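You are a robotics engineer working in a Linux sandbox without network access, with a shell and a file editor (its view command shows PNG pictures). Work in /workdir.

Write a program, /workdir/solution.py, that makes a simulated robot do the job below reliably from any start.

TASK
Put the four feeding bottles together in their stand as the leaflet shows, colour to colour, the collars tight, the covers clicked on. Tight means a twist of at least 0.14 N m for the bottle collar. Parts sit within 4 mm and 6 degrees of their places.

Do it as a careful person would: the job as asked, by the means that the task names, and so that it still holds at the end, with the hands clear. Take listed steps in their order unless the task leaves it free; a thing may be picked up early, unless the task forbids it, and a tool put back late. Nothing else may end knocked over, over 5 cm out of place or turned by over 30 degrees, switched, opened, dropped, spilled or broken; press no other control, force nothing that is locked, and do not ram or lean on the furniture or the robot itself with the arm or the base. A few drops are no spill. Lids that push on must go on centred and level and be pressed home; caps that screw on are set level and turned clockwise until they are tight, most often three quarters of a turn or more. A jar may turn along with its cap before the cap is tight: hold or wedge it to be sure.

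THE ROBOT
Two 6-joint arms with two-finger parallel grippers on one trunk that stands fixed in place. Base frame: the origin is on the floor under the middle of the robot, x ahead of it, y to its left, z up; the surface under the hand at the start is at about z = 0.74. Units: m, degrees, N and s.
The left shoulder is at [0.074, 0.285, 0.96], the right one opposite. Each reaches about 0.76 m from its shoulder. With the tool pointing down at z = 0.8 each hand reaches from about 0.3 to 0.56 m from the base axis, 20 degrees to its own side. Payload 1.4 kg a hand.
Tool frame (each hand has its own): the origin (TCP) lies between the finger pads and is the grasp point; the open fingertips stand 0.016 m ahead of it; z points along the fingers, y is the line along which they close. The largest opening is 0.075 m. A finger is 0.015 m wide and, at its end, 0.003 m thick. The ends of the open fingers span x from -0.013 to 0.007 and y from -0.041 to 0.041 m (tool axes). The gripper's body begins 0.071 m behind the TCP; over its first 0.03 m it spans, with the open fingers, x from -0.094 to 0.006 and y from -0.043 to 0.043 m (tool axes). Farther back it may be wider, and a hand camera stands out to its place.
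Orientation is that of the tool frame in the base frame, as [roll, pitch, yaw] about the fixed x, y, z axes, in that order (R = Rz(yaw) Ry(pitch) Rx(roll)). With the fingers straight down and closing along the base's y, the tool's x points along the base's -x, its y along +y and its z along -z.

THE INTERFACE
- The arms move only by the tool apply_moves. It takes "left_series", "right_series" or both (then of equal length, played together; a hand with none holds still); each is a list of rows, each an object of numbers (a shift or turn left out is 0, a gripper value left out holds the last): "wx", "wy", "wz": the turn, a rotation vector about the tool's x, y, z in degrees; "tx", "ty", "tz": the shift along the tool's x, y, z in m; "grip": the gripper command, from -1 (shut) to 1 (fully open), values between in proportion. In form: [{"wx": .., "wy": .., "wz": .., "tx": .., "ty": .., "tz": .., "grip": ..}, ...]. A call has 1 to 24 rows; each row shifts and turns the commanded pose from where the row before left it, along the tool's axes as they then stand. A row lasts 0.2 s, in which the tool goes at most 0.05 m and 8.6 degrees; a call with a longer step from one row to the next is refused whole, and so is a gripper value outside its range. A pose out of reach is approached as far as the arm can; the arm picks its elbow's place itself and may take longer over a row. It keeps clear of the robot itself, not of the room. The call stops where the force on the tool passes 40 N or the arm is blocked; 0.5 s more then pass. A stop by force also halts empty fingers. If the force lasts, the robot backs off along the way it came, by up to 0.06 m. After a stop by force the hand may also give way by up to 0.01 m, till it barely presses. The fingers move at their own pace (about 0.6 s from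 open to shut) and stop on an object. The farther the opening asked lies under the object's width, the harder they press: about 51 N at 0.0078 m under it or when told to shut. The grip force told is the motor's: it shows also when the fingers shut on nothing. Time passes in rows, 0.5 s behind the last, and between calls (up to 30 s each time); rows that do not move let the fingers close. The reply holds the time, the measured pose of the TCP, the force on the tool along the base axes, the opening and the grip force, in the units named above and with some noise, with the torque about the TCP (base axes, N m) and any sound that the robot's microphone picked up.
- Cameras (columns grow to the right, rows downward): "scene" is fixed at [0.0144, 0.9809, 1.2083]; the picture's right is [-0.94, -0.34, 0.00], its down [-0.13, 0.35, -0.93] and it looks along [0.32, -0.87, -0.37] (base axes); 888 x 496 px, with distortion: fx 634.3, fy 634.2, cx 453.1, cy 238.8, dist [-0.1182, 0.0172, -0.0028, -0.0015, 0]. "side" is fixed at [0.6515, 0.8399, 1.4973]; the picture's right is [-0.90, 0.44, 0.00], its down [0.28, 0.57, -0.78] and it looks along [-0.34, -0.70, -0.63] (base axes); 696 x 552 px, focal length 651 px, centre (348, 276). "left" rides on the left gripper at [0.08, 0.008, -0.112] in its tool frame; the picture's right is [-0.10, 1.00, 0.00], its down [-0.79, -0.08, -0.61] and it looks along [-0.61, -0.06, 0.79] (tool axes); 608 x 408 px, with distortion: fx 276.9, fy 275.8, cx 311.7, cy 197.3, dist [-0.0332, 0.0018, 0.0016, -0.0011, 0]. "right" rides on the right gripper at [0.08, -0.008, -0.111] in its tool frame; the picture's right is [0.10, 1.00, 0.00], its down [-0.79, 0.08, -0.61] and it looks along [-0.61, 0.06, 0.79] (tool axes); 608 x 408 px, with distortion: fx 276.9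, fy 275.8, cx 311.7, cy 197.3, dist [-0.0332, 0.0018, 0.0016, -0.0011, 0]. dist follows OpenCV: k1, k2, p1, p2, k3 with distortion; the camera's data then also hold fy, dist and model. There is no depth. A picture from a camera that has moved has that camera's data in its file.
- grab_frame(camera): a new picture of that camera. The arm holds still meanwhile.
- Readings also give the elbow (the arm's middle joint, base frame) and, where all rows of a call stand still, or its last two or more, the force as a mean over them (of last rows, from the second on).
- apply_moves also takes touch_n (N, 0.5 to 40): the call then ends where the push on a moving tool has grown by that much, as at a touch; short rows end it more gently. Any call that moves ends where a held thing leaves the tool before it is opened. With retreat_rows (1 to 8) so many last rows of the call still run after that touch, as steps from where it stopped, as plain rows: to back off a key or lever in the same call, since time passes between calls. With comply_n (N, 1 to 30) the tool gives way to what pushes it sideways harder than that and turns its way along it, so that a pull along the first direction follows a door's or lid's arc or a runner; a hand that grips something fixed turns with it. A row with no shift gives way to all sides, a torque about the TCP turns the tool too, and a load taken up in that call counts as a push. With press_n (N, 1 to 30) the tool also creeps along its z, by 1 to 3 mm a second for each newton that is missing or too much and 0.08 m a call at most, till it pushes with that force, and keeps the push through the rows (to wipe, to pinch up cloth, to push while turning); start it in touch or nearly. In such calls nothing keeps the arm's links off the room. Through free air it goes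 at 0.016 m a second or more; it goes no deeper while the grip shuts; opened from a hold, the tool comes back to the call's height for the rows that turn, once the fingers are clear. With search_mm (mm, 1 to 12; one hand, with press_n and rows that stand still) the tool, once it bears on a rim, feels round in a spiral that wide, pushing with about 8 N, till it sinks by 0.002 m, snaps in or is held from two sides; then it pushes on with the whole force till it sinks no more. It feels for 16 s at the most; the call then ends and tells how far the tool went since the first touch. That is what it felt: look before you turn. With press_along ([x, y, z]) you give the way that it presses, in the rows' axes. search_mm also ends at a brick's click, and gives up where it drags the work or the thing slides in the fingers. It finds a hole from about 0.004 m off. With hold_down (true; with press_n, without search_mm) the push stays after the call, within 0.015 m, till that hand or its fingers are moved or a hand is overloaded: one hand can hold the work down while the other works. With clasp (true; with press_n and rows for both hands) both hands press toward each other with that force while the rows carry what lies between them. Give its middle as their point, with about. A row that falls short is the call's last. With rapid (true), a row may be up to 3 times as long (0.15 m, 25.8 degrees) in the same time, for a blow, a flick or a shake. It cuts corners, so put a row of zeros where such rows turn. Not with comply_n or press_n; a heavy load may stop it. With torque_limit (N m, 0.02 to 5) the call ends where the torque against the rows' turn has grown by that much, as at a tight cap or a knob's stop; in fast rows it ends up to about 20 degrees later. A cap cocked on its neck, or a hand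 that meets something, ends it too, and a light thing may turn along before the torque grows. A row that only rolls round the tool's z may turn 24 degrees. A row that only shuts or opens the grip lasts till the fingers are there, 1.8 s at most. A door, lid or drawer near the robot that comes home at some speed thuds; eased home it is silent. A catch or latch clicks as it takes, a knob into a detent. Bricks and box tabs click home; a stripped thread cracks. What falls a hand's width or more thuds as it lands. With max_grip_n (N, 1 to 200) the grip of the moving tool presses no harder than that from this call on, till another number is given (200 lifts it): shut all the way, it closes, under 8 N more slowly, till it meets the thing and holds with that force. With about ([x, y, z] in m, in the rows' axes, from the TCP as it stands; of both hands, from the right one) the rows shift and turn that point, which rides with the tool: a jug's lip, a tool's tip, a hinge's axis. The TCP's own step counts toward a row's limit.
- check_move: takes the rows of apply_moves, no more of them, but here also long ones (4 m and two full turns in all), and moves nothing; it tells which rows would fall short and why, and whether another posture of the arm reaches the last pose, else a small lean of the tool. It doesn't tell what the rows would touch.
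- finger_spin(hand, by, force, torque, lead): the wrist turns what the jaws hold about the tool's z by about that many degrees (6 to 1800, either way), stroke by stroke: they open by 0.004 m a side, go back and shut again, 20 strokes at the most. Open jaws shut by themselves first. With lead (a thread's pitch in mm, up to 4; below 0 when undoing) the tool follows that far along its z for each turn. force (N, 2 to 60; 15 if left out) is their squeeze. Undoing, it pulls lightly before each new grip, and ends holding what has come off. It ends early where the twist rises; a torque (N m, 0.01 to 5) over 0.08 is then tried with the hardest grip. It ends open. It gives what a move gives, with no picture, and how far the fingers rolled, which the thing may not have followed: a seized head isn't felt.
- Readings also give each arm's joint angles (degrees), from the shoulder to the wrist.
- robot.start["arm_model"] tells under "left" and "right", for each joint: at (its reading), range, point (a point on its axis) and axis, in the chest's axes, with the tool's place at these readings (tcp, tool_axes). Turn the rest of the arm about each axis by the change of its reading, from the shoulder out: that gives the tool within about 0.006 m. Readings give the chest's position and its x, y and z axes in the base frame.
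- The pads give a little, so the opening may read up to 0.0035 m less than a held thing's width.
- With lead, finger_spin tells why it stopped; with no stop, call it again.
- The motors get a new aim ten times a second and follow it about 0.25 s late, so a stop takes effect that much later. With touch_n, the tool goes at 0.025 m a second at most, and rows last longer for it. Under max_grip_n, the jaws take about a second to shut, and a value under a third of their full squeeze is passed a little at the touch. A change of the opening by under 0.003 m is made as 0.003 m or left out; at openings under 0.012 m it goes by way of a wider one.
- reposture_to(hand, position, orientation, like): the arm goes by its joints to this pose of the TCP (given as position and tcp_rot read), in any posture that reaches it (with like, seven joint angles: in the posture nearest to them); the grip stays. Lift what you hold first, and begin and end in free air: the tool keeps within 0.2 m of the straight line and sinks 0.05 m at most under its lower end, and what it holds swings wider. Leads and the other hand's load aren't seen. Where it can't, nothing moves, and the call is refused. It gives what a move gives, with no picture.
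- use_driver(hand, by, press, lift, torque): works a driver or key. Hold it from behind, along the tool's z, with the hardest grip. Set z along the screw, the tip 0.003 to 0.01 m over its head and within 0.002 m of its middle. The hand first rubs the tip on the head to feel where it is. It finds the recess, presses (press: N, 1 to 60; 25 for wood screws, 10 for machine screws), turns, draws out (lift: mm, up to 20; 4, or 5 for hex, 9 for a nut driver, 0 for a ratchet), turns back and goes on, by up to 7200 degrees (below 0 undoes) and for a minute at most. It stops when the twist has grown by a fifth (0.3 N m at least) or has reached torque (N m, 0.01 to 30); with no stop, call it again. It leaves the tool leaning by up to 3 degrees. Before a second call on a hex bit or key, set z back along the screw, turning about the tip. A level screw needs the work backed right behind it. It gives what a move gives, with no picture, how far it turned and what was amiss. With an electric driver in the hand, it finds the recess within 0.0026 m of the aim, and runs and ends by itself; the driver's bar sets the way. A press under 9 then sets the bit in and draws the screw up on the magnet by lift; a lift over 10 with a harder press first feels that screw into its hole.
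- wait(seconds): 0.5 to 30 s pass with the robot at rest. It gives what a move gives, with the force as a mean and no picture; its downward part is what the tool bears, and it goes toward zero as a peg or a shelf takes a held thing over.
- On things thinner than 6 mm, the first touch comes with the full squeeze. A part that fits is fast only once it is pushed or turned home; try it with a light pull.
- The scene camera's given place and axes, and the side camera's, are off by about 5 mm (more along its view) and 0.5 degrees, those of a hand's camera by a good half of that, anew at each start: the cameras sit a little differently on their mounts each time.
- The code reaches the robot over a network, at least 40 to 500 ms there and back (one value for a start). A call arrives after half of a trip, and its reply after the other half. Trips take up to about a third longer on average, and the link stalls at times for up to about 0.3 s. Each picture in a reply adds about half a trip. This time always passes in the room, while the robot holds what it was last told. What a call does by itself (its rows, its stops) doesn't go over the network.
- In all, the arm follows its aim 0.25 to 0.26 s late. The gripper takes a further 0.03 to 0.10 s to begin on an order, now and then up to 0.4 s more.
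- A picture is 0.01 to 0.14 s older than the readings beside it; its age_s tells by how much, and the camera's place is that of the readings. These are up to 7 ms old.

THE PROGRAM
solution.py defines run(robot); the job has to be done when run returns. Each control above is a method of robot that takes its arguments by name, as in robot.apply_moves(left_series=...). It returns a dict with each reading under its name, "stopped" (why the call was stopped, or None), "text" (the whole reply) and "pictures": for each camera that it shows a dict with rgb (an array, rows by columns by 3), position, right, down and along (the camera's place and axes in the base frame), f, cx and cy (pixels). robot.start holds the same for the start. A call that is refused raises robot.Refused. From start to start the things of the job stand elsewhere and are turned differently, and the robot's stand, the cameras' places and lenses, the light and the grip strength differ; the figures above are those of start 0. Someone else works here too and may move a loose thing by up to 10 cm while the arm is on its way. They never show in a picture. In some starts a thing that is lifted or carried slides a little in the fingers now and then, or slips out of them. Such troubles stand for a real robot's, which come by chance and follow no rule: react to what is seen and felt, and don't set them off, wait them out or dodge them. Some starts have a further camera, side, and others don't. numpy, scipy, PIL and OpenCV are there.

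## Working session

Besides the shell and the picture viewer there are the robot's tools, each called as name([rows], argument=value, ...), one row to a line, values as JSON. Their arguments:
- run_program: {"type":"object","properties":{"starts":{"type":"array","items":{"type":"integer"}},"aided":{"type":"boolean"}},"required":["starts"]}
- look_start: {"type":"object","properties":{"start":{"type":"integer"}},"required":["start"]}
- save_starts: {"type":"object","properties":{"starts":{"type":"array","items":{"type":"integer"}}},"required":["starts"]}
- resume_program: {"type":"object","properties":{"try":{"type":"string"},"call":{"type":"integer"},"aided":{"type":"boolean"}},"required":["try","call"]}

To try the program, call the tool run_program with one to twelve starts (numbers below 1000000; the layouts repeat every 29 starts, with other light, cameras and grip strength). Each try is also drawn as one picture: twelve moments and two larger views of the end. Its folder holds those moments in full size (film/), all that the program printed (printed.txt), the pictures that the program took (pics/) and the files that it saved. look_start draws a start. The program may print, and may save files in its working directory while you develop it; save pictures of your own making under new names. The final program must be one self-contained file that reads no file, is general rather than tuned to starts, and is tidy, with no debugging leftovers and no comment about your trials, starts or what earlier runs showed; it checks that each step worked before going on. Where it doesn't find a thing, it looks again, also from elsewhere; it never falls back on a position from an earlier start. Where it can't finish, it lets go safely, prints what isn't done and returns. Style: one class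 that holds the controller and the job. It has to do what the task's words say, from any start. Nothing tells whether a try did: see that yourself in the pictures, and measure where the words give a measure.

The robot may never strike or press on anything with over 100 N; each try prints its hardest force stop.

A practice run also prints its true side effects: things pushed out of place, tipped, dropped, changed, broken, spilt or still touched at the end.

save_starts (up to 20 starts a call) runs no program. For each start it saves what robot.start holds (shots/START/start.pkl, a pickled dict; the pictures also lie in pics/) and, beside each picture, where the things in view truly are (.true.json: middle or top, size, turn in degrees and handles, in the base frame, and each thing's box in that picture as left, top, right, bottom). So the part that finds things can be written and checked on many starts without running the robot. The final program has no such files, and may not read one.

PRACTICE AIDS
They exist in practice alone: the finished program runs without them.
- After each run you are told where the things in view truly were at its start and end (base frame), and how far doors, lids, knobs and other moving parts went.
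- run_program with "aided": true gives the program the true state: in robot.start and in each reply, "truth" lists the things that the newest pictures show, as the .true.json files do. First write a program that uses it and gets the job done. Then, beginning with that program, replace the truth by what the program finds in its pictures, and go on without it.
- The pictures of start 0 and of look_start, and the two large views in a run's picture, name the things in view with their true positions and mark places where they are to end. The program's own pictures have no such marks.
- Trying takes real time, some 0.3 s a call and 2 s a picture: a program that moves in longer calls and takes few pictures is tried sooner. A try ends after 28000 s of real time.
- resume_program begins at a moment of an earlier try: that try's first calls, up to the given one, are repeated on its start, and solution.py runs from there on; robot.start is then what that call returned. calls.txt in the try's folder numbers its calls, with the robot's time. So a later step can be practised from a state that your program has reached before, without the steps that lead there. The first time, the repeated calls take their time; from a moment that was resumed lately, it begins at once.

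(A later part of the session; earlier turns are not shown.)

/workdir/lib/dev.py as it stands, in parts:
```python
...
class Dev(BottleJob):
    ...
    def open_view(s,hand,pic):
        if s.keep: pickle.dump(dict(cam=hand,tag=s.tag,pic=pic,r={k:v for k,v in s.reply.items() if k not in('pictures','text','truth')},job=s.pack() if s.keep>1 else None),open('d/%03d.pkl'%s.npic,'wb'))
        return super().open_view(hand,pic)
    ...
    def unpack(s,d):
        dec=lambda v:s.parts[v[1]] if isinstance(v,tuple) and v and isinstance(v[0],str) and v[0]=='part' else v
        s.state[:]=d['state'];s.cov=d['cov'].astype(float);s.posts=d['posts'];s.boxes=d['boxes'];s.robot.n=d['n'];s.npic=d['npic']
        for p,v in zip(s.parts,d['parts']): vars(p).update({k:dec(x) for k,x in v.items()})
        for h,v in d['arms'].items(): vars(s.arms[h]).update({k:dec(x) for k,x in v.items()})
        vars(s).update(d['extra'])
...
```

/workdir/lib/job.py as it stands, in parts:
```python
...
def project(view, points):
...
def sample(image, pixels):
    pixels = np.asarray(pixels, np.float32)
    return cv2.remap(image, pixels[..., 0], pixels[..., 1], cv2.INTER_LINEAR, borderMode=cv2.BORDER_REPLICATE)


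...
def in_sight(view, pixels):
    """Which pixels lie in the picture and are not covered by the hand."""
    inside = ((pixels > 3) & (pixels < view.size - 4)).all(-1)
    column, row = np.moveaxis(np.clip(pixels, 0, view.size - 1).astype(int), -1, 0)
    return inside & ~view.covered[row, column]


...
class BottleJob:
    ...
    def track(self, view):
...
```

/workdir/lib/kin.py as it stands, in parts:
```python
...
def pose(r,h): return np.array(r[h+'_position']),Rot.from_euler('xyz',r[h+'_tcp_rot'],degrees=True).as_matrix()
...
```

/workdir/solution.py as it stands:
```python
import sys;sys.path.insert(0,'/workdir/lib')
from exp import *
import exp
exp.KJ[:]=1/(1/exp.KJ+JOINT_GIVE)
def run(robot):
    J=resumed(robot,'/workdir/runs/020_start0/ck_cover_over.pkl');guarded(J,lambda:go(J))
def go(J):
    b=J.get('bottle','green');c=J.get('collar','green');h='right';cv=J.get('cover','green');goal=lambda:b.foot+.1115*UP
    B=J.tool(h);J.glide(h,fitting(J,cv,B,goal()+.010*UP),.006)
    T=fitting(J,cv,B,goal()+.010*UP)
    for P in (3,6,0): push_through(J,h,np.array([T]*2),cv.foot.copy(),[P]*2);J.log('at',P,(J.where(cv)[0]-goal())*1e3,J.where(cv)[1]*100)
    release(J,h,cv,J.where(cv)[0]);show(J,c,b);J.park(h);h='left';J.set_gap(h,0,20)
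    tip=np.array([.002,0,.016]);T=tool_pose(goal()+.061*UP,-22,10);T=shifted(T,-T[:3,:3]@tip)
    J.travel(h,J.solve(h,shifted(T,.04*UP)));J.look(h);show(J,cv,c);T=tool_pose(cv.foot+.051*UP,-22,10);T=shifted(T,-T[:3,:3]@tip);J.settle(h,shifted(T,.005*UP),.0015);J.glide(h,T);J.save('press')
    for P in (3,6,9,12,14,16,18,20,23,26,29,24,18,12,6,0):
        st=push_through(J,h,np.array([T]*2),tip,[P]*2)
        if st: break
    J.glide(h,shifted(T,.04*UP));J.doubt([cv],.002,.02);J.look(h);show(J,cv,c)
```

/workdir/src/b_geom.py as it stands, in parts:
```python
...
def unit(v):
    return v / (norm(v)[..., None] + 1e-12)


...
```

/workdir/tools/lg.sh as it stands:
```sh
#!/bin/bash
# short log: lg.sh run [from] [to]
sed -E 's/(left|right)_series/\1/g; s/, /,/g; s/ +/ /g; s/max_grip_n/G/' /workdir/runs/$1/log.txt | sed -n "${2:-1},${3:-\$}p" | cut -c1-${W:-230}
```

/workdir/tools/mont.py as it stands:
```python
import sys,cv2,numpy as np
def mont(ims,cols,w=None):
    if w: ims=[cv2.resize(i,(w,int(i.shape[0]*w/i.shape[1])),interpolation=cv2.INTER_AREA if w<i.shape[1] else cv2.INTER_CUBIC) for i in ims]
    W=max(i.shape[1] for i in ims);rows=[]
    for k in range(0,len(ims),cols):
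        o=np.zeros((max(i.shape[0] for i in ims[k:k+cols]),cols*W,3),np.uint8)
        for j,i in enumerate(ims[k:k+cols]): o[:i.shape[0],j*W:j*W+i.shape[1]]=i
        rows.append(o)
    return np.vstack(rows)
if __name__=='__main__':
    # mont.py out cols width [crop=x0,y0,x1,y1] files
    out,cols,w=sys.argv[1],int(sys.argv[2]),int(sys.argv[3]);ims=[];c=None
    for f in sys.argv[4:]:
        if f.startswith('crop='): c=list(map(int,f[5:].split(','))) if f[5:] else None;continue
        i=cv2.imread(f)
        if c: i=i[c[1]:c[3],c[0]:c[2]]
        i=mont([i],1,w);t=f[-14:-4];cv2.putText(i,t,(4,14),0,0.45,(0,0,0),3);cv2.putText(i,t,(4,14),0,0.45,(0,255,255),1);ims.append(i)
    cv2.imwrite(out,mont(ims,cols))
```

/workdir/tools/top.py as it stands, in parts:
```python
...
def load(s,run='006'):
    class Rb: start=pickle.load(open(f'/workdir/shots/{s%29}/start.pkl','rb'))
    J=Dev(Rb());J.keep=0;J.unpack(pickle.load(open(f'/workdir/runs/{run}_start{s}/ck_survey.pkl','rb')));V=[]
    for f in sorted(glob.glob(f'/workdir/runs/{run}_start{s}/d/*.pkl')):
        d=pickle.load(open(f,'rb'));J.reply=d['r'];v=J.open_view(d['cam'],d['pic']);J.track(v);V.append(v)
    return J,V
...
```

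```bash
cd /workdir; for r in 007 012 018 019 020; do echo "== $r"; sed -n '3,$p' runs/${r}_start0/solution.py; done; W=200 tools/lg.sh 019_start0 | head -70
```

```text
== 007
def run(robot):
    J=resumed(robot,'/workdir/runs/006_start0/ck_survey.pkl')
    p=[p for p in J.parts if p.kind=='bottle' and p.paint=='pink'][0];p.known=True;J.set_part(p,[.383,.397,.74],UP,[.01,.01,0],0)
    J.boxes['rack']=(make_pose([.276,.184,.74],np.eye(3)),np.array([.028,.12,.007]));J.posts=[('post',np.array([.276,.094+.06*i,.74]),UP) for i in range(4)]
    ring=J.get('ring','green');b=J.get('bottle','green');goal=lambda:ring.foot+.007*UP
    h,A,B=plan(J,b,goal());pick(J,h,b,A);hover(J,h,b,B,goal,[ring],[.05,.035]);J.film('a')
    J.glide(h,fitting(J,b,B,goal()-.006*UP),.005,touch_n=6);J.log('at',J.where(b)[0]*1e3,goal()*1e3);J.film('b');J.save('bottle_in')
    T=J.tool(h);about=(np.linalg.inv(T)@np.r_[J.where(b)[0]+.083*UP,1])[:3]
    for k in range(3):
        J.play(h,[shifted(aligned(T,UP*0,UP,UP*0,UP),0)@np.eye(4)][:0]+[forward(J.solve(h,make_pose(goal()-turn(2,-a*DEG)@goal(),turn(2,-a*DEG))@T))[1] for a in np.arange(1,4)*3+9*k])
    J.look(h);release(J,h,b,goal());J.film('c');truth(J,'bottle','stand');J.call('wait',seconds=.5);J.save('bottle')
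== 012
def run(robot):
    J=resumed(robot,'/workdir/runs/007_start0/ck_bottle.pkl');guarded(J,lambda:go(J))
def go(J):
    ring=J.get('ring','green');b=J.get('bottle','green');goal=lambda:b.foot+.0345*b.axis
    v=J.get('vent',near=np.array([.355,.147]));h,B=fetch(J,v,goal);J.film('a');hover(J,h,v,B,goal,[b],[.105,.04]);J.film('b')
    J.glide(h,fitting(J,v,B,goal()+.002*UP),.008,touch_n=12);J.log('at',J.where(v)[0]*1e3,goal()*1e3);J.look(h);J.film('c');J.save('vent_in')
    release(J,h,v,goal());truth(J,'bottle','vent');J.call('wait',seconds=.5);J.save('vent')
    t=J.get('teat',near=np.array([.266,-.04]));goal=lambda:b.foot+.127*b.axis
    h,B=fetch(J,t,goal);hover(J,h,t,B,goal,[b,v],[.035,.015])
    J.glide(h,fitting(J,t,B,goal()),.004,touch_n=12);J.log('at',J.where(t)[0]*1e3,goal()*1e3);J.look(h);J.film('d');J.save('teat_in')
    release(J,h,t,goal());show(J,b,v);truth(J,'bottle','vent','teat');J.call('wait',seconds=.5);J.save('teat')
== 018
def run(robot):
    J=resumed(robot,'/workdir/runs/017_start0/ck_q1.pkl');guarded(J,lambda:go(J))
def go(J):
    b=J.get('bottle','green');c=J.get('collar','green');h='left'
    foot=J.where(c)[0];foot[:2]=b.foot[:2];foot[2]=.8595;B=spun(fitting(J,c,J.tool(h),foot),foot,150*DEG);pt=c.foot.copy()
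    def arc(a0,a1,p0,p1,n,**k):
        s=np.arange(1,n+1)/n;return push_through(J,h,spun(B,foot,(a0+s*(a1-a0))*DEG),pt,p0+s*(p1-p0),**k)
    def ang(): return rotation_vector(J.tool(h)[:3,:3]@B[:3,:3].T)[2]/DEG
    def back():
        J.set_gap(h,.058);J.play(h,forward(J.solve(h,spun(B,foot,np.linspace(ang(),-20,21)*DEG)))[1]);J.settle(h,spun(B,foot,-20*DEG),.0015);J.set_gap(h,0,40)
    for P,limits in ((0,(.03,.06,.1)),(12,(.06,.1,.14,.18,.22)),(20,(.1,.14,.18,.22,.26,.3)),(28,(.14,.18,.22,.26,.3,.35))):
        back();free=0
        for L in limits:
            a=ang()
            if a<-105: back();a=ang()
            arc(a,a,0,P,7);st=arc(a,a-35,P,P,10,torque_limit=L);J.log('RESULT P',P,'limit',L,'stop',bool(st),'turned %.1f'%(ang()-a))
            if not st:
                arc(a-35,a-35,P,0,6);free+=1
                if free==2: break
== 019
import exp
exp.KJ[:]=1/(1/exp.KJ+JOINT_GIVE)
def run(robot):
    J=resumed(robot,'/workdir/runs/017_start0/ck_q1.pkl');guarded(J,lambda:go(J))
def go(J):
    b=J.get('bottle','green');c=J.get('collar','green');h='left'
    foot=J.where(c)[0];foot[:2]=b.foot[:2];foot[2]=.8595;B=spun(fitting(J,c,J.tool(h),foot),foot,150*DEG);pt=c.foot.copy()
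    pivot=b.foot+.016*UP;ax=np.cross(UP,[0,-1,0])
    def pose(a,t):
        R=rotation(t[:,None]*DEG*ax);return shifted(make_pose(pivot-R@pivot,R)@spun(B,foot,a*DEG),.02*np.sin(np.minimum(t,7)*DEG)[:,None]*UP)
    def arc(a0,a1,t0,t1,p0,p1,n,**k):
        s=np.arange(1,n+1)/n;return push_through(J,h,pose(a0+s*(a1-a0),t0+s*(t1-t0)),pt,p0+s*(p1-p0),**k)
    def ang(): return rotation_vector(J.tool(h)[:3,:3]@B[:3,:3].T)[2]/DEG
    def tell():
        J.look(h);y=[(t['yaw'],t['tilt']) for t in J.robot.truth if t['name']=='feeding bottle' and t['centre'][2]>.805];return y,'rel %.1f'%((y[0][0]-ang())%360),[(t['centre'],t['yaw'],t['tilt']) for t in J.robot.truth if 'stand' in t['name']]
    def back():
        J.set_gap(h,.058);J.play(h,forward(J.solve(h,spun(B,foot,np.linspace(ang(),-20,21)*DEG)))[1]);J.settle(h,spun(B,foot,-20*DEG),.0015);J.set_gap(h,0,40);J.log('RESULT back',tell())
    for P,tilt,limits in ((18,7,(.18,.24,.3,.4)),(18,10,(.18,.24,.3,.4,.5)),(18,13,(.24,.3,.4,.5,.7))):
        back()
        for L in limits:
            a=ang()
            if a<-105: back();a=ang()
            J.glide(h,spun(B,foot,a*DEG));arc(a,a,0,0,0,P,6);arc(a,a,0,tilt,P,P,6);st=arc(a,a-40,tilt,tilt,P,P,12,torque_limit=L);J.log('RESULT P',P,'tilt',tilt,'limit',L,'stop',bool(st),'turned %.1f'%(ang()-a),tell())
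            if not st:
                arc(a-40,a-40,tilt,0,P,P,5);arc(a-40,a-40,0,0,P,0,5);break
            J.glide(h,spun(B,foot,ang()*DEG))
== 020
import exp
exp.KJ[:]=1/(1/exp.KJ+JOINT_GIVE)
def run(robot):
    J=resumed(robot,'/workdir/runs/017_start0/ck_q1.pkl');guarded(J,lambda:go(J))
def go(J):
    b=J.get('bottle','green');c=J.get('collar','green');h='left';v=J.get('vent',near=b.foot[:2]);t=J.get('teat',near=b.foot[:2]);cv=J.get('cover','green')
    release(J,h,c,b.foot+.1115*UP);show(J,b,t);goal=lambda:b.foot+.1115*UP
    h,B=fetch(J,cv,goal);hover(J,h,cv,B,goal,[b,v,t,c],[.065,.035]);J.save('cover_over')
    J.glide(h,fitting(J,cv,B,goal()+.012*UP),.006);J.look(h);J.log('at',(J.where(cv)[0]-goal())*1e3,J.where(cv)[1]*100)
    T=fitting(J,cv,B,goal()+.004*UP)
    for P in (0,3,6,10,14,18,22,26,0):
        push_through(J,h,np.array([T]*3),cv.foot.copy(),[P]*3);J.log('at',P,(J.where(cv)[0]-goal())*1e3,J.where(cv)[1]*100)
    J.look(h);J.film('a');release(J,h,cv,J.where(cv)[0]);show(J,c,b);J.save('cover');J.film('b')
 #330 434.5 left=1 G=200 [0.4757,0.1452,0.8808] [-177.4,29.0,83.0] F[-0.5,1.2,-0.2] T[0.0,-0.01,-0.02] g57.7/0
 #331 439.4 left=21 [0.4781,0.1435,0.8799] [179.9,26.6,-148.6] F[-2.7,3.7,0.2] T[-0.04,-0.02,-0.03] g57.7/0
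 #332 440.2 left=1 [0.478,0.1439,0.8793] [180.0,26.6,-148.6] F[0.2,0.8,0.6] T[0.01,0.03,-0.05] g57.7/0
 #333 441.1 left=1 [0.4774,0.1438,0.8783] [179.9,26.5,-148.6] F[0.3,0.0,-0.3] T[-0.01,0.03,0.02] g57.7/0
 #334 442.6 left=1 G=40 [0.4776,0.1433,0.8779] [-179.9,26.8,-148.6] F[3.4,-1.1,2.8] T[0.01,0.17,-0.03] g46.8/40
 look 102 #335 left riny97 ring65 botg74 teay78 colg13
RESULT back ([(78.0,0)],'rel 98.4',[([0.485,0.007,0.758],92.0,0)])
 #336 444.1 left=1 [0.4778,0.1442,0.8776] [-180.0,26.7,-148.6] F[-1.0,0.6,-0.5] T[0.0,-0.01,-0.03] g46.8/40
 #337 446.2 left=7 [0.4752,0.1447,0.8749] [179.5,26.2,-149.0] F[0.9,0.1,19.9] T[0.06,0.04,0.0] g46.8/40
 dev [-0.08 0.1 0.35 -0.02 -0.23 0.14] ff [0. 5.86 4.16 4.45 3.46 0.02] miss [ 1.9 -1.04 2.34]
 #338 448.1 left=6 [0.4782,0.1328,0.8757] [173.4,29.2,-151.7] F[-0.9,3.7,18.2] T[-0.04,-0.12,-0.02] g46.8/40
 dev [ 0.58 0.23 0.19 -0.43 0.7 0.25] ff [ 0. 5.88 3.93 2.41 6.31 -0.57] miss [-1.08 -2.23 3.05]
 #339 449.5 left=12 torque_limit=0.18 [0.4828,0.1347,0.8801] [173.6,31.0,-156.7] F[-0.6,0.1,-0.5] T[0.07,-0.11,-0.03] g46.8/40 stopped in row 3 (left hand): the torque grew by the amount asked; the co
 dev [ -2.27 5.06 -8.3 11.3 -16.58 -36.14] ff [ 0. 5.91 4.36 6.24 2.93 -0.47] miss [-6.29 -4.54 -1.89]
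 look 103 #340 left riny50 ring78 botg7 teay0 colg27
RESULT P 18 tilt 7 limit 0.18 stop True turned -4.7 ([(73.0,5)],'rel 98.0',[([0.485,0.007,0.758],92.0,0)])
 #341 451.0 left=2 [0.4829,0.1454,0.8782] [-179.9,27.5,-152.6] F[1.5,-0.2,1.9] T[0.12,-0.1,0.06] g46.8/40
 #342 451.9 left=1 [0.4797,0.1444,0.8781] [-179.5,26.9,-152.6] F[2.2,0.3,0.8] T[0.12,-0.16,0.02] g46.8/40
 #343 453.9 left=7 [0.4735,0.144,0.8744] [179.7,25.8,-153.2] F[1.7,1.9,17.6] T[0.17,-0.08,-0.01] g46.8/41
 dev [-0.09 -0.01 0.66 0.03 0.22 0.34] ff [0. 5.87 4.22 4.99 3.24 0.03] miss [ 4.11 -0.52 3.38]
 #344 455.8 left=6 [0.4735,0.1316,0.8761] [173.4,28.7,-156.4] F[0.9,2.4,18.7] T[0.02,-0.23,-0.04] g46.8/41
 dev [ 0.25 -0.74 1.76 -1.06 0.96 0.62] ff [ 0. 5.89 4. 3. 6.1 -0.57] miss [ 4. -1.26 3.11]
 #345 459.1 left=12 torque_limit=0.24 [0.4811,0.1317,0.8799] [173.9,29.0,-176.2] F[0.1,2.2,-1.9] T[0.02,-0.16,0.0] g46.8/40 stopped in row 8 (left hand): the torque grew by the amount asked; the comma
 dev [ -1.5 1.15 -1.57 1.89 -10.15 -19.15] ff [ 0. 5.91 4.38 6.43 2.61 -0.46] miss [-4.61 -1.83 -1.28]
 look 104 #346 left rinb68 riny85 ring73 botg6 venp0 teay0 colg16
RESULT P 18 tilt 7 limit 0.24 stop True turned -20.3 ([(54.0,6)],'rel 98.1',[([0.486,0.007,0.758],91.0,0)])
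 #347 460.9 left=2 [0.4811,0.1432,0.8779] [-179.4,27.4,-173.1] F[6.3,-2.3,-0.2] T[0.03,-0.14,0.03] g46.8/40
 #348 461.9 left=1 [0.4803,0.1421,0.8778] [-179.3,27.3,-173.2] F[2.8,-0.5,1.6] T[0.08,-0.18,0.03] g46.8/40
 #349 463.9 left=7 [0.4728,0.1444,0.8723] [-179.7,25.5,-173.8] F[1.5,-0.6,18.3] T[0.06,-0.14,0.02] g46.8/39
 dev [-0.02 0.34 0.35 0.53 0.16 0.57] ff [0. 5.88 4.43 7.01 1.68 0.1 ] miss [ 4.87 -1.79 5.03]
 #350 465.8 left=6 [0.4743,0.1318,0.8752] [173.9,26.7,-176.7] F[0.9,2.3,18.8] T[-0.03,-0.21,-0.01] g46.8/41
 dev [ 0.49 -0.55 1.52 -0.94 1.14 0.56] ff [ 0. 5.91 4.25 5.29 4.54 -0.57] miss [ 3.12 -2.32 3.48]
 #351 470.1 left=12 torque_limit=0.3 [0.472,0.1328,0.8752] [176.0,22.8,145.2] F[-1.3,0.6,19.1] T[0.02,-0.26,0.15] g46.8/40
 dev [ 0.03 -0.09 0.87 0.14 -0.48 -0.3 ] ff [ 0. 5.92 4.39 6.47 0.78 -0.33] miss [ 4.54 -3.52 3.98]
 look 105 #352 left rinp100 rinb91 riny84 ring78 botg9 teay3 colp98 colg8 covg72
RESULT P 18 tilt 7 limit 0.3 stop False turned -39.4 ([(14.0,6)],'rel 97.4',[([0.486,0.007,0.758],91.0,0)])
 #353 472.3 left=5 [0.4704,0.1483,0.8734] [-178.4,26.2,146.4] F[2.1,-0.4,18.2] T[0.05,0.0,0.03] g46.8/40
 dev [ 0.05 -0.31 0.76 0. -0.73 1.06] ff [ 0. 5.8 4.43 7.19 -2.02 0.24] miss [ 2.24 -4.58 1.87]
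 #354 474.2 left=6 [0.4745,0.1435,0.8783] [-177.3,27.3,146.6] F[4.5,-0.7,1.6] T[0.05,-0.01,-0.05] g46.8/40
 dev [ 0.12 -0.14 -0.38 0.13 0.54 0.86] ff [0. 0. 0. 0. 0. 0.] miss [-1.94 0.66 -3.03]
 #355 475.3 left=1 G=200 [0.4697,0.1446,0.8768] [-176.5,26.2,146.9] F[0.6,0.2,1.5] T[0.01,-0.1,-0.03] g57.7/0
 #356 480.2 left=21 [0.4641,0.1443,0.8726] [178.2,23.5,-151.0] F[-5.3,3.3,-1.1] T[-0.06,-0.01,-0.07] g57.7/0
 #357 481.1 left=1 [0.4731,0.1451,0.8759] [178.5,25.8,-149.4] F[4.5,-2.3,0.9] T[-0.02,0.09,0.02] g57.7/0
 #358 482.4 left=1 G=40 [0.4735,0.1446,0.8756] [178.3,25.9,-149.5] F[-1.9,1.1,0.6] T[-0.01,-0.01,0.03] g46.5/40
 look 106 #359 left riny53 ring63 botg11 teay0 colg6
RESULT back ([(16.0,2)],'rel 36.0',[([0.486,0.007,0.758],91.0,0)])
 #360 483.8 left=1 [0.4746,0.1448,0.8759] [178.6,26.3,-149.3] F[0.0,-0.2,-0.2] T[0.0,0.06,0.05] g46.5/40
 #361 485.8 left=7 [0.4728,0.146,0.8727] [178.3,25.8,-149.7] F[0.2,-0.5,18.4] T[0.16,0.03,0.0] g46.5/40
 dev [-0.02 0.44 0.34 0.84 -0.08 0.23] ff [0. 5.88 4.17 4.51 3.64 0. ] miss [ 5.97 -2.88 5.53]
 #362 487.7 left=6 [0.4755,0.128,0.8731] [169.4,30.4,-153.6] F[-0.5,2.7,18.5] T[-0.05,-0.11,0.01] g46.5/40
 dev [ 0.54 0.27 0.63 0.09 0.78 -0.14] ff [ 0. 5.91 3.83 1.47 7.63 -0.82] miss [ 3.07 -3.74 5.77]
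 #363 489.0 left=12 torque_limit=0.18 [0.4778,0.1308,0.8815] [169.3,31.4,-156.1] F[-3.2,1.6,0.4] T[0.05,-0.03,0.01] g46.5/40 stopped in row 3 (left hand): the torque grew by the amount asked; the comm
 dev [ -2.13 6.3 -10.81 16.25 -16.47 -40.25] ff [ 0. 5.94 4.29 5.57 4.32 -0.8 ] miss [ 0.48 -6.79 -2.93]
 look 107 #364 left riny77 ring66 botp100 botg7 teay0 colg0
RESULT P 18 tilt 10 limit 0.18 stop True turned -1.8 ([(16.0,6)],'rel 38.0',[([0.486,0.007,0.758],91.0,0)])
 #365 490.5 left=2 [0.4788,0.1461,0.8758] [178.4,27.1,-151.4] F[5.1,-2.6,3.1] T[0.18,-0.02,0.04] g46.5/40
 #366 491.5 left=1 [0.4782,0.1467,0.8755] [178.8,27.1,-151.4] F[0.3,-0.3,2.0] T[0.19,0.03,0.03] g46.5/40
 #367 493.6 left=7 [0.472,0.143,0.8717] [178.7,25.3,-152.0] F[0.1,-0.5,20.4] T[0.33,-0.1,0.04] g46.3/39
 dev [-0.21 0.56 0.21 0.79 0.46 0.51] ff [0. 5.87 4.19 4.74 3.49 0.01] miss [6.52 0.16 6.1 ]
 #368 495.4 left=6 [0.4737,0.1248,0.8726] [169.6,29.0,-156.4] F[1.8,1.2,19.4] T[-0.06,-0.07,-0.04] g46.3/39
 dev [0.44 0.37 0.25 0.4 1.85 0.71] ff [ 0. 5.91 3.85 1.73 7.49 -0.83] miss [ 4.76 -0.44 5.89]
 #369 496.6 left=12 torque_limit=0.24 [0.477,0.1278,0.88] [169.7,30.5,-158.0] F[-3.6,2.1,0.6] T[0.1,-0.03,-0.02] g46.3/39 stopped in row 3 (left hand): the torque grew by the amount asked; the command
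 dev [ -2.34 6.11 -10.37 15.34 -16.21 -39.92] ff [ 0. 5.94 4.29 5.62 4.11 -0.78] miss [ 1.06 -3.69 -1.83]
 look 108 #370 left riny60 ring59 botg8 teay0 colg0
RESULT P 18 tilt 10 limit 0.24 stop True turned -2.1 ([(15.0,7)],'rel 39.1',[([0.486,0.007,0.758],91.0,0)])
 #371 498.2 left=2 [0.4787,0.1439,0.8748] [178.9,26.4,-153.4] F[1.7,-2.2,2.1] T[0.09,0.02,0.07] g46.3/39
 #372 499.1 left=1 [0.4774,0.1443,0.875] [179.5,26.6,-152.9] F[2.2,-1.6,1.0] T[0.11,0.03,0.01] g46.3/39
 #373 501.2 left=7 [0.4731,0.1437,0.8712] [178.9,25.6,-153.9] F[-0.3,-1.3,19.2] T[0.29,-0.17,0.04] g46.3/39
 dev [-0.16 0.58 0.36 0.52 0.2 0.34] ff [0. 5.88 4.23 5.06 3.35 0.02] miss [ 5.71 -0.69 6.67]
 #374 503.1 left=6 [0.4745,0.1255,0.8726] [169.9,28.9,-158.3] F[-1.4,3.2,17.0] T[0.04,-0.11,-0.06] g46.3/39
```

```bash
cd /workdir; W=190 tools/lg.sh 012_start0 | head -90; python3 -c "
import json;d=json.load(open('shots/0/pics/000_left.true.json'));print(d.keys());[print(t) for t in d['things']]"
```

```text
PLAN vent 7.074767502896397 left (array([0.53,0.38,0.74]),array([ 0.17,-0.98, 0.14])) [ 0.48 -0.05 -0.87]
 #96 126.1 left=12 [0.3569,0.1613,0.8188] [-168.0,24.7,-161.6] F[1.2,-0.5,-0.4] T[0.03,0.02,0.01] g67.6/0
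 #97 127.2 left=1 G=200 [0.356,0.1616,0.8188] [-168.1,24.5,-161.3] F[-0.1,0.1,-0.4] T[-0.02,0.0,-0.05] g46.8/0
 look 31 #98 left rinp100 rinb87 riny98 ring100 botp100 botg87 venp57 venp98
 #99 129.0 left=3 [0.3735,0.1585,0.7835] [-168.2,24.6,-161.1] F[-1.3,0.4,0.3] T[0.06,0.02,0.02] g46.8/0
 look 32 #100 left rinp100 rinb75 riny100 ring95 botg100 venp83
 #101 130.8 left=3 [0.3848,0.1562,0.765] [-168.2,25.0,-161.5] F[-1.9,0.4,1.2] T[0.05,0.0,0.02] g46.8/0
miss [ 2.78 0.93 -4.12]
 #102 131.7 left=1 [0.3877,0.1567,0.761] [-168.2,25.0,-161.5] F[-0.9,-0.1,0.5] T[0.03,-0.01,0.01] g46.8/0
miss [-0.15 0.39 -0.11]
 #103 133.5 left=1 G=20 [0.3886,0.1562,0.7613] [-167.8,25.0,-161.4] F[0.1,0.1,0.3] T[0.01,0.01,0.02] g32.2/18
grasped [ 87.26 1.07 -22.41] [-93.8 0.11 34.67]
 #104 134.8 left=3 [0.3883,0.156,0.7891] [-168.0,24.9,-161.5] F[-0.3,0.3,-1.1] T[0.03,-0.02,0.05] g32.2/17
 look 33 #105 left rinb86 riny98 ring92 botg100 venp82
held [ 85.94 0.58 -21.51] [-93.34 -0.37 35.89]
placing 0.7299385239076709
 #106 139.7 left=18 [0.5412,0.2877,0.7999] [176.8,30.6,100.9] F[-2.0,-0.8,0.0] T[0.0,0.03,0.03] g32.2/18
 look 34 #107 left ring91 venp36 venp82 venp0 teay50
 #108 141.2 left=2 [0.5409,0.2876,0.777] [176.5,30.9,100.2] F[0.2,0.3,0.3] T[0.01,0.01,-0.04] g32.2/17
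 #109 142.5 left=3 touch_n=12 [0.5417,0.2878,0.766] [176.8,31.3,100.7] F[1.8,0.0,1.5] T[0.07,0.09,0.03] g32.2/18
 #110 143.6 left=1 G=200 [0.542,0.2875,0.7658] [176.6,31.3,100.5] F[1.2,-0.6,0.7] T[0.0,0.05,0.02] g47.3/0
released at [532.96 378.71 743.94] [ 17.1 -97.45 14.5 ]
 #111 144.9 left=3 [0.5316,0.311,0.8037] [177.3,31.3,101.0] F[1.8,0.2,0.7] T[0.01,0.02,0.02] g47.3/0
 look 35 #112 left riny100 venp35 venp86 venp9 teay90
SHOW vent [532.17 379.56 744.27] [ 15.61 -97.82 13.67] match 0.87 sd [2.38 2.18 0.45 5.48 1.12 4.51]
PLAN vent 4.041975708335788 left None [ 0.16 0.07 -0.98]
 #113 147.2 left=5 [0.5309,0.2805,0.8254] [171.7,-0.6,102.1] F[-4.8,1.0,-0.1] T[-0.08,-0.01,-0.03] g47.3/0
 #114 148.1 left=1 G=200 [0.5312,0.2809,0.8255] [171.7,-0.6,102.1] F[-0.4,-0.7,-1.5] T[0.02,-0.05,-0.02] g47.3/0
 look 36 #115 left venp97
 #116 149.8 left=3 [0.5375,0.2809,0.7908] [171.4,-0.8,102.2] F[-0.1,-0.3,-0.5] T[-0.02,0.02,0.0] g47.3/0
 #117 150.7 left=1 [0.5348,0.2821,0.7865] [172.2,-1.0,102.2] F[-1.8,0.2,0.3] T[0.0,0.01,0.0] g47.3/0
 look 37 #118 left venp95
 #119 152.4 left=3 [0.5373,0.2842,0.7642] [172.3,-1.1,102.2] F[0.6,0.2,0.0] T[0.0,0.02,0.03] g47.3/0
miss [ 1.61 0.99 -4.07]
 #120 153.3 left=1 [0.5382,0.2853,0.7596] [172.4,-1.1,102.2] F[2.7,-1.7,0.3] T[-0.01,0.06,0.05] g47.3/0
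miss [ 0.71 -0.13 0.55]
 #121 155.2 left=1 G=20 [0.5396,0.2842,0.7592] [172.4,-1.1,102.2] F[-4.2,1.1,1.7] T[-0.08,0.02,-0.01] g32.0/19
grasped [91.76 -0.43 23.64] [-98.48 0.11 -17.38]
 #122 156.4 left=3 [0.5384,0.2852,0.7818] [173.1,-1.3,102.3] F[0.1,0.9,0.2] T[0.0,-0.04,-0.02] g32.0/19
 look 38 #123 left venp100
held [91.11 0.69 23.17] [-98.93 -0.74 -14.56]
placing 2.238407813583683
 #125 161.0 left=16 [0.4736,0.15,0.9786] [-159.8,80.6,147.0] F[-3.2,-0.6,0.4] T[0.02,-0.05,0.04] g32.0/19
 #126 161.9 left=1 [0.4744,0.1494,0.976] [-159.5,80.5,147.2] F[0.9,1.3,2.4] T[0.02,0.09,0.01] g32.0/19
 look 39 #127 left venp84
held [90.66 0.67 23.46] [-98.95 -0.79 -14.43] goal [483.28 147.24 782.42] at [484.29 146.44 889.49]
 #128 163.7 left=4 [0.4726,0.151,0.9116] [-157.6,80.2,148.9] F[-0.5,0.5,-0.1] T[0.0,0.01,0.01] g32.0/19
 #129 164.6 left=1 [0.4726,0.1505,0.9099] [-157.4,80.1,149.0] F[-0.8,-0.4,1.1] T[-0.01,-0.01,0.03] g32.0/19
 look 40 #130 left venp58 covy60 covg73
held [90.07 0.71 23.64] [-99.05 -1.06 -13.68] goal [483.27 147.23 782.42] at [483.86 147. 825.29]
 #131 165.9 left=1 [0.4725,0.15,0.9066] [-153.7,80.1,152.6] F[-0.3,1.1,2.9] T[-0.02,0.04,-0.04] g32.0/20
 #132 166.8 left=1 [0.4733,0.1516,0.9071] [-154.1,80.2,152.3] F[-0.1,-0.3,0.1] T[0.02,-0.01,0.0] g32.0/19
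 #133 167.7 left=1 [0.472,0.1514,0.9062] [-153.9,80.1,152.6] F[0.9,-0.6,0.7] T[0.03,0.03,0.02] g32.0/19
miss [0.38 0.21 0.76]
 #135 170.2 left=5 touch_n=12 [0.474,0.1507,0.8743] [-159.1,81.8,147.4] F[-0.4,0.3,1.6] T[-0.01,0.02,-0.03] g32.0/19
at [488.44 146.02 790.36] [483.27 147.23 782.42]
 look 41 #136 left rinp86 botg4 venp9 colg43 covy75 covg57
CHECKPOINT vent_in 137
 #138 171.9 left=1 G=200 [0.4728,0.1517,0.8709] [-157.6,80.8,148.8] F[0.2,-0.8,0.9] T[-0.01,-0.05,-0.05] g46.8/0
released at [487.95 146.6 789.27] [-2.83 0.46 99.96]
 #139 173.5 left=4 [0.4418,0.1908,0.8703] [-152.0,79.1,154.6] F[1.1,-0.8,-1.5] T[-0.01,-0.04,0.01] g46.8/0
 look 42 #140 left rinp94 rinb50 botg96 venp52 colg53 covy65 covg45
SHOW vent [482.45 147.64 784.78] [ 6.11 -6.75 99.58] match 0.52 sd [ 2.43 2.65 1.6 26.72 29.72 0. ]
TRUTH vent tube [0.477,0.141,0.831] [0.034,0.034,0.098] 54.0 0 [0.782,0.879]
TRUTH feeding bottle [0.478,0.141,0.81] [0.05,0.05,0.124] -41.0 0 [0.748,0.872]
 #141 175.1 wait seconds=0.5 [0.4418,0.1908,0.8703] [-152.0,79.1,154.6] F[0.7,-0.7,-1.5] T[0.01,-0.01,0.01] g46.8/0 [0.2209,-0.5208,1.0156] [179.6,9.9,125.3] F[0.8,0.7,-1.4] T[0.04,0.0,0.0] 
CHECKPOINT vent 141
PLAN teat 3.0000098839872518 left None [ 0.13 -0.22 -0.97]
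 #142 180.1 left=19 [0.2498,-0.0227,0.8288] [-177.4,14.0,121.9] F[-0.8,1.2,0.0] T[0.0,-0.01,-0.01] g46.8/0
 #143 181.0 left=1 G=200 [0.2498,-0.0227,0.8288] [-177.4,14.0,121.9] F[-0.2,1.3,0.2] T[-0.02,-0.02,-0.03] g46.8/0
 look 43 #144 left rinp100 rinb93 riny100 venp99 teay88 colp100 coly100 colg100 covy95
 #145 182.9 left=3 [0.2537,-0.0317,0.7864] [-177.4,13.5,121.9] F[-2.5,3.5,1.7] T[0.03,0.03,-0.03] g46.8/0
 look 44 #146 left rinp100 rinb92 venp99 teay84 coly100 colg100 covy100
 #147 184.7 left=3 [0.2572,-0.0374,0.766] [-177.4,13.4,121.9] F[-1.4,2.0,0.5] T[0.06,0.03,-0.06] g46.8/0
miss [ 1.7 -1.66 -3.29]
 #148 185.6 left=1 [0.2593,-0.0401,0.7635] [-177.3,14.0,122.0] F[-0.6,0.1,0.3] T[0.03,0.02,-0.03] g46.8/0
miss [-0.46 1.07 -0.83]
 #149 187.9 left=1 G=6 [0.2589,-0.0399,0.7622] [-177.0,13.9,122.0] F[0.6,0.1,0.9] T[0.02,0.01,0.02] g23.4/4
grasped [ 5.78 0.43 19.88] [-26.31 -0.28 -96.48]
 #150 189.2 left=3 [0.2584,-0.0379,0.7889] [-177.0,13.4,122.0] F[-0.1,0.2,0.4] T[0.0,0.04,0.0] g21.6/5
 look 45 #151 left rinp100 rinb92 venp99 teay58 coly98 covy100
held [ 6.51 -0. 19.85] [-26.76 0.58 -96.35]
placing 1.414342296421711
 #152 192.9 left=13 [0.4794,0.144,0.9321] [-177.5,15.4,122.1] F[6.0,-1.8,1.8] T[0.05,0.12,0.02] g21.6/6
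 look 46 #153 left rinp100 rinb100 riny97 ring87 botg52 venp63 venp11 teay64 teay75 coly92 colg86 covy100
held [ 6.6 0.1 20.29] [-28.47 -0.05 -95.86] goal [483.07 147.75 874.93] at [485.68 148.56 911.69]
 #154 194.6 left=2 [0.4764,0.1421,0.9085] [-176.8,16.2,122.0] F[-1.4,-0.9,0.8] T[0.03,0.02,0.0] g21.6/6
 look 47 #155 left rinp100 rinb96 riny100 ring75 botg58 venp63 venp8 teay68 teay78 coly86 colg84 covy100
held [ 6.57 0.29 20.58] [-29.37 -0.65 -95.59] goal [483.23 147.7 874.9 ] at [482.84 146.08 887.73]
 #156 196.0 left=1 [0.4769,0.1433,0.9083] [-176.1,16.8,122.2] F[0.4,0.1,0.1] T[0.0,0.03,-0.03] g21.6/6
dict_keys(['time_s', 'things'])
{'name': 'bottle stand', 'centre': [0.485, 0.007, 0.758], 'size': [0.36, 0.088, 0.036], 'yaw': 92.0, 'tilt': 0, 'foot_top_z': [0.74, 0.776], 'box': [240, 168, 444, 243]}
{'name': 'feeding bottle', 'centre': [0.377, 0.393, 0.802], 'size': [0.05, 0.05, 0.124], 'yaw': 113.0, 'tilt': 0, 'foot_top_z': [0.74, 0.864], 'box': [594, 93, 628, 147]}
{'name': 'vent tube', 'centre': [0.35, 0.144, 0.751], 'size': [0.034, 0.034, 0.098], 'yaw': 105.0, 'tilt': 82, 'foot_top_z': [0.724, 0.778], 'box': [413, 75, 443, 156]}
{'name': 'latex teat', 'centre': [0.261, -0.043, 0.76], 'size': [0.034, 0.033, 0.04], 'yaw': -26.0, 'tilt': 0, 'foot_top_z': [0.74, 0.78], 'box': [236, 41, 269, 76]}
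{'name': 'feeding bottle', 'centre': [0.267, 0.358, 0.802], 'size': [0.05, 0.05, 0.124], 'yaw': 8.0, 'tilt': 0, 'foot_top_z': [0.74, 0.864], 'box': [612, 7, 625, 43]}
{'name': 'vent tube', 'centre': [0.261, 0.285, 0.755], 'size': [0.034, 0.034, 0.098], 'yaw': -76.0, 'tilt': 87, 'foot_top_z': [0.732, 0.777], 'box': [560, -14, 606, 69]}
{'name': 'latex teat', 'centre': [0.266, -0.214, 0.76], 'size': [0.034, 0.033, 0.04], 'yaw': -95.0, 'tilt': 0, 'foot_top_z': [0.74, 0.78], 'box': [86, 70, 127, 104]}
{'name': 'feeding bottle', 'centre': [0.33, 0.531, 0.802], 'size': [0.05, 0.05, 0.124], 'yaw': 142.0, 'tilt': 0, 'foot_top_z': [0.74, 0.864]}
{'name': 'vent tube', 'centre': [0.315, 0.022, 0.751], 'size': [0.034, 0.034, 0.098], 'yaw': -99.0, 'tilt': 82, 'foot_top_z': [0.727, 0.775], 'box': [305, 56, 338, 138]}
{'name': 'latex teat', 'centre': [0.255, -0.343, 0.76], 'size': [0.034, 0.033, 0.04], 'yaw': -34.0, 'tilt': 0, 'foot_top_z': [0.74, 0.78], 'box': [-7, 79, 26, 111]}
{'name': 'feeding bottle', 'centre': [0.578, 0.316, 0.802], 'size': [0.05, 0.05, 0.124], 'yaw': 16.0, 'tilt': 0, 'foot_top_z': [0.74, 0.864], 'box': [490, 216, 565, 297]}
{'name': 'vent tube', 'centre': [0.218, 0.085, 0.751], 'size': [0.034, 0.034, 0.098], 'yaw': -172.0, 'tilt': 82, 'foot_top_z': [0.727, 0.775], 'box': [323, -21, 434, 13]}
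{'name': 'latex teat', 'centre': [0.429, -0.444, 0.76], 'size': [0.034, 0.033, 0.04], 'yaw': -121.0, 'tilt': 0, 'foot_top_z': [0.74, 0.78], 'box': [21, 203, 54, 227]}
{'name': 'bottle collar', 'centre': [0.461, -0.371, 0.75], 'size': [0.048, 0.048, 0.021], 'yaw': 150.0, 'tilt': 0, 'foot_top_z': [0.74, 0.761], 'box': [73, 207, 110, 235]}
{'name': 'teat cover', 'centre': [0.522, -0.462, 0.765], 'size': [0.049, 0.049, 0.051], 'yaw': -146.0, 'tilt': 0, 'foot_top_z': [0.74, 0.791], 'box': [42, 237, 86, 274]}
{'name': 'bottle collar', 'centre': [0.592, -0.362, 0.75], 'size': [0.048, 0.048, 0.021], 'yaw': -1.0, 'tilt': 0, 'foot_top_z': [0.74, 0.761], 'box': [125, 256, 139, 269]}
```

```bash
cd /workdir; python3 tools/mont.py v/a.jpg 5 400 $(for s in $(seq 0 28); do echo shots/$s/pics/000_left.png; done)
```

```text
(no output)
```

View /workdir/v/a.jpg

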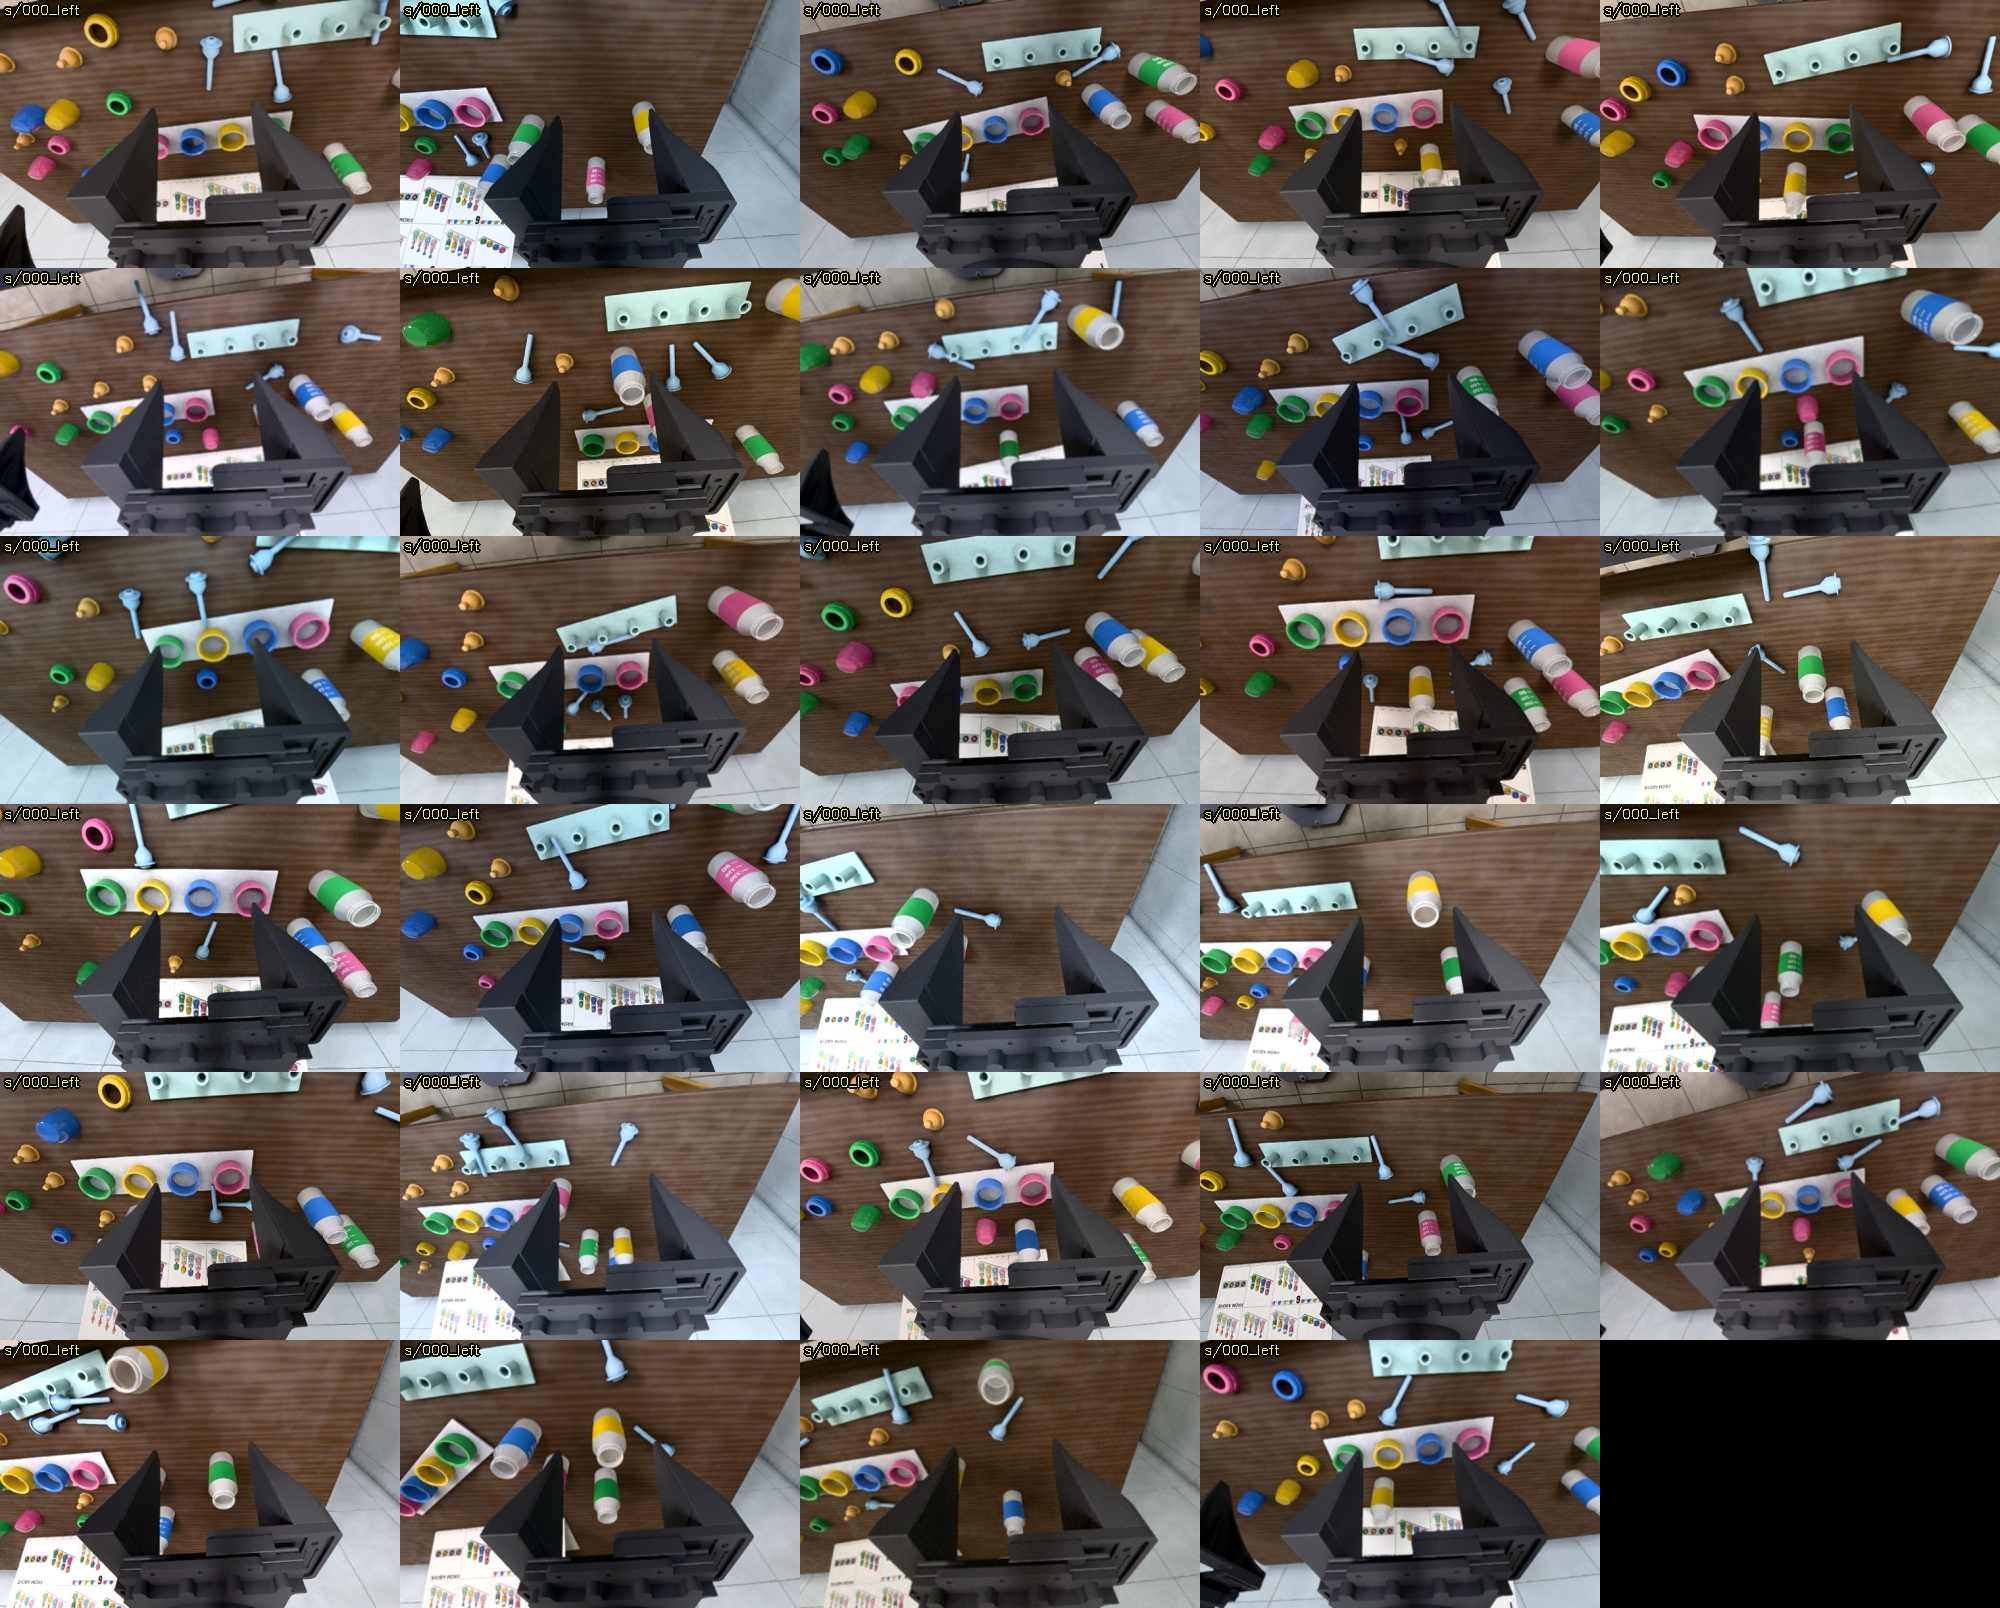

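```bash
cd /workdir; cat > tools/fix.py <<'EOF'
import sys;sys.path.insert(0,'/workdir/lib');sys.path.insert(0,'/workdir/tools')
from dev import *
from mont import mont
os.chdir('/tmp')
def load(s,run='006'):
    class Rb: start=pickle.load(open(f'/workdir/shots/{s%29}/start.pkl','rb'))
    J=Dev(Rb());J.keep=0;J.unpack(pickle.load(open(f'/workdir/runs/{run}_start{s}/ck_survey.pkl','rb')));V=[]
    for f in sorted(glob.glob(f'/workdir/runs/{run}_start{s}/d/*.pkl')):
        d=pickle.load(open(f,'rb'));J.reply=d['r'];v=J.open_view(d['cam'],d['pic']);J.track(v);V.append(v)
    return J,V
if __name__=='__main__':
  for s in range(10):
    J,V=load(s);x,y=np.meshgrid(np.arange(1.0,.1,-.004),np.arange(.8,-.8,-.004),indexing='ij');P=np.stack([x,y,0*x+TABLE+.006],-1)
    out={}
    for h in SIDE:
        L=[]
        for v in V:
            if v.hand!=h: continue
            px=project(v,P);ok=in_sight(v,px)&(unit(P-v.pose[:3,3])@v.pose[:3,2]>.5);c=sample(v.rgb,px);c[~ok]=np.nan;L.append(c)
        out[h]=np.nan_to_num(np.nanmedian(L,0)).astype(np.uint8)
    cv2.imwrite('/workdir/v/top%d.png'%s,np.vstack([out[h][...,::-1] for h in SIDE]))
EOF
python3 tools/fix.py 2>/dev/null; python3 tools/mont.py v/a.jpg 5 400 v/top?.png
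```

```text
(no output)
```

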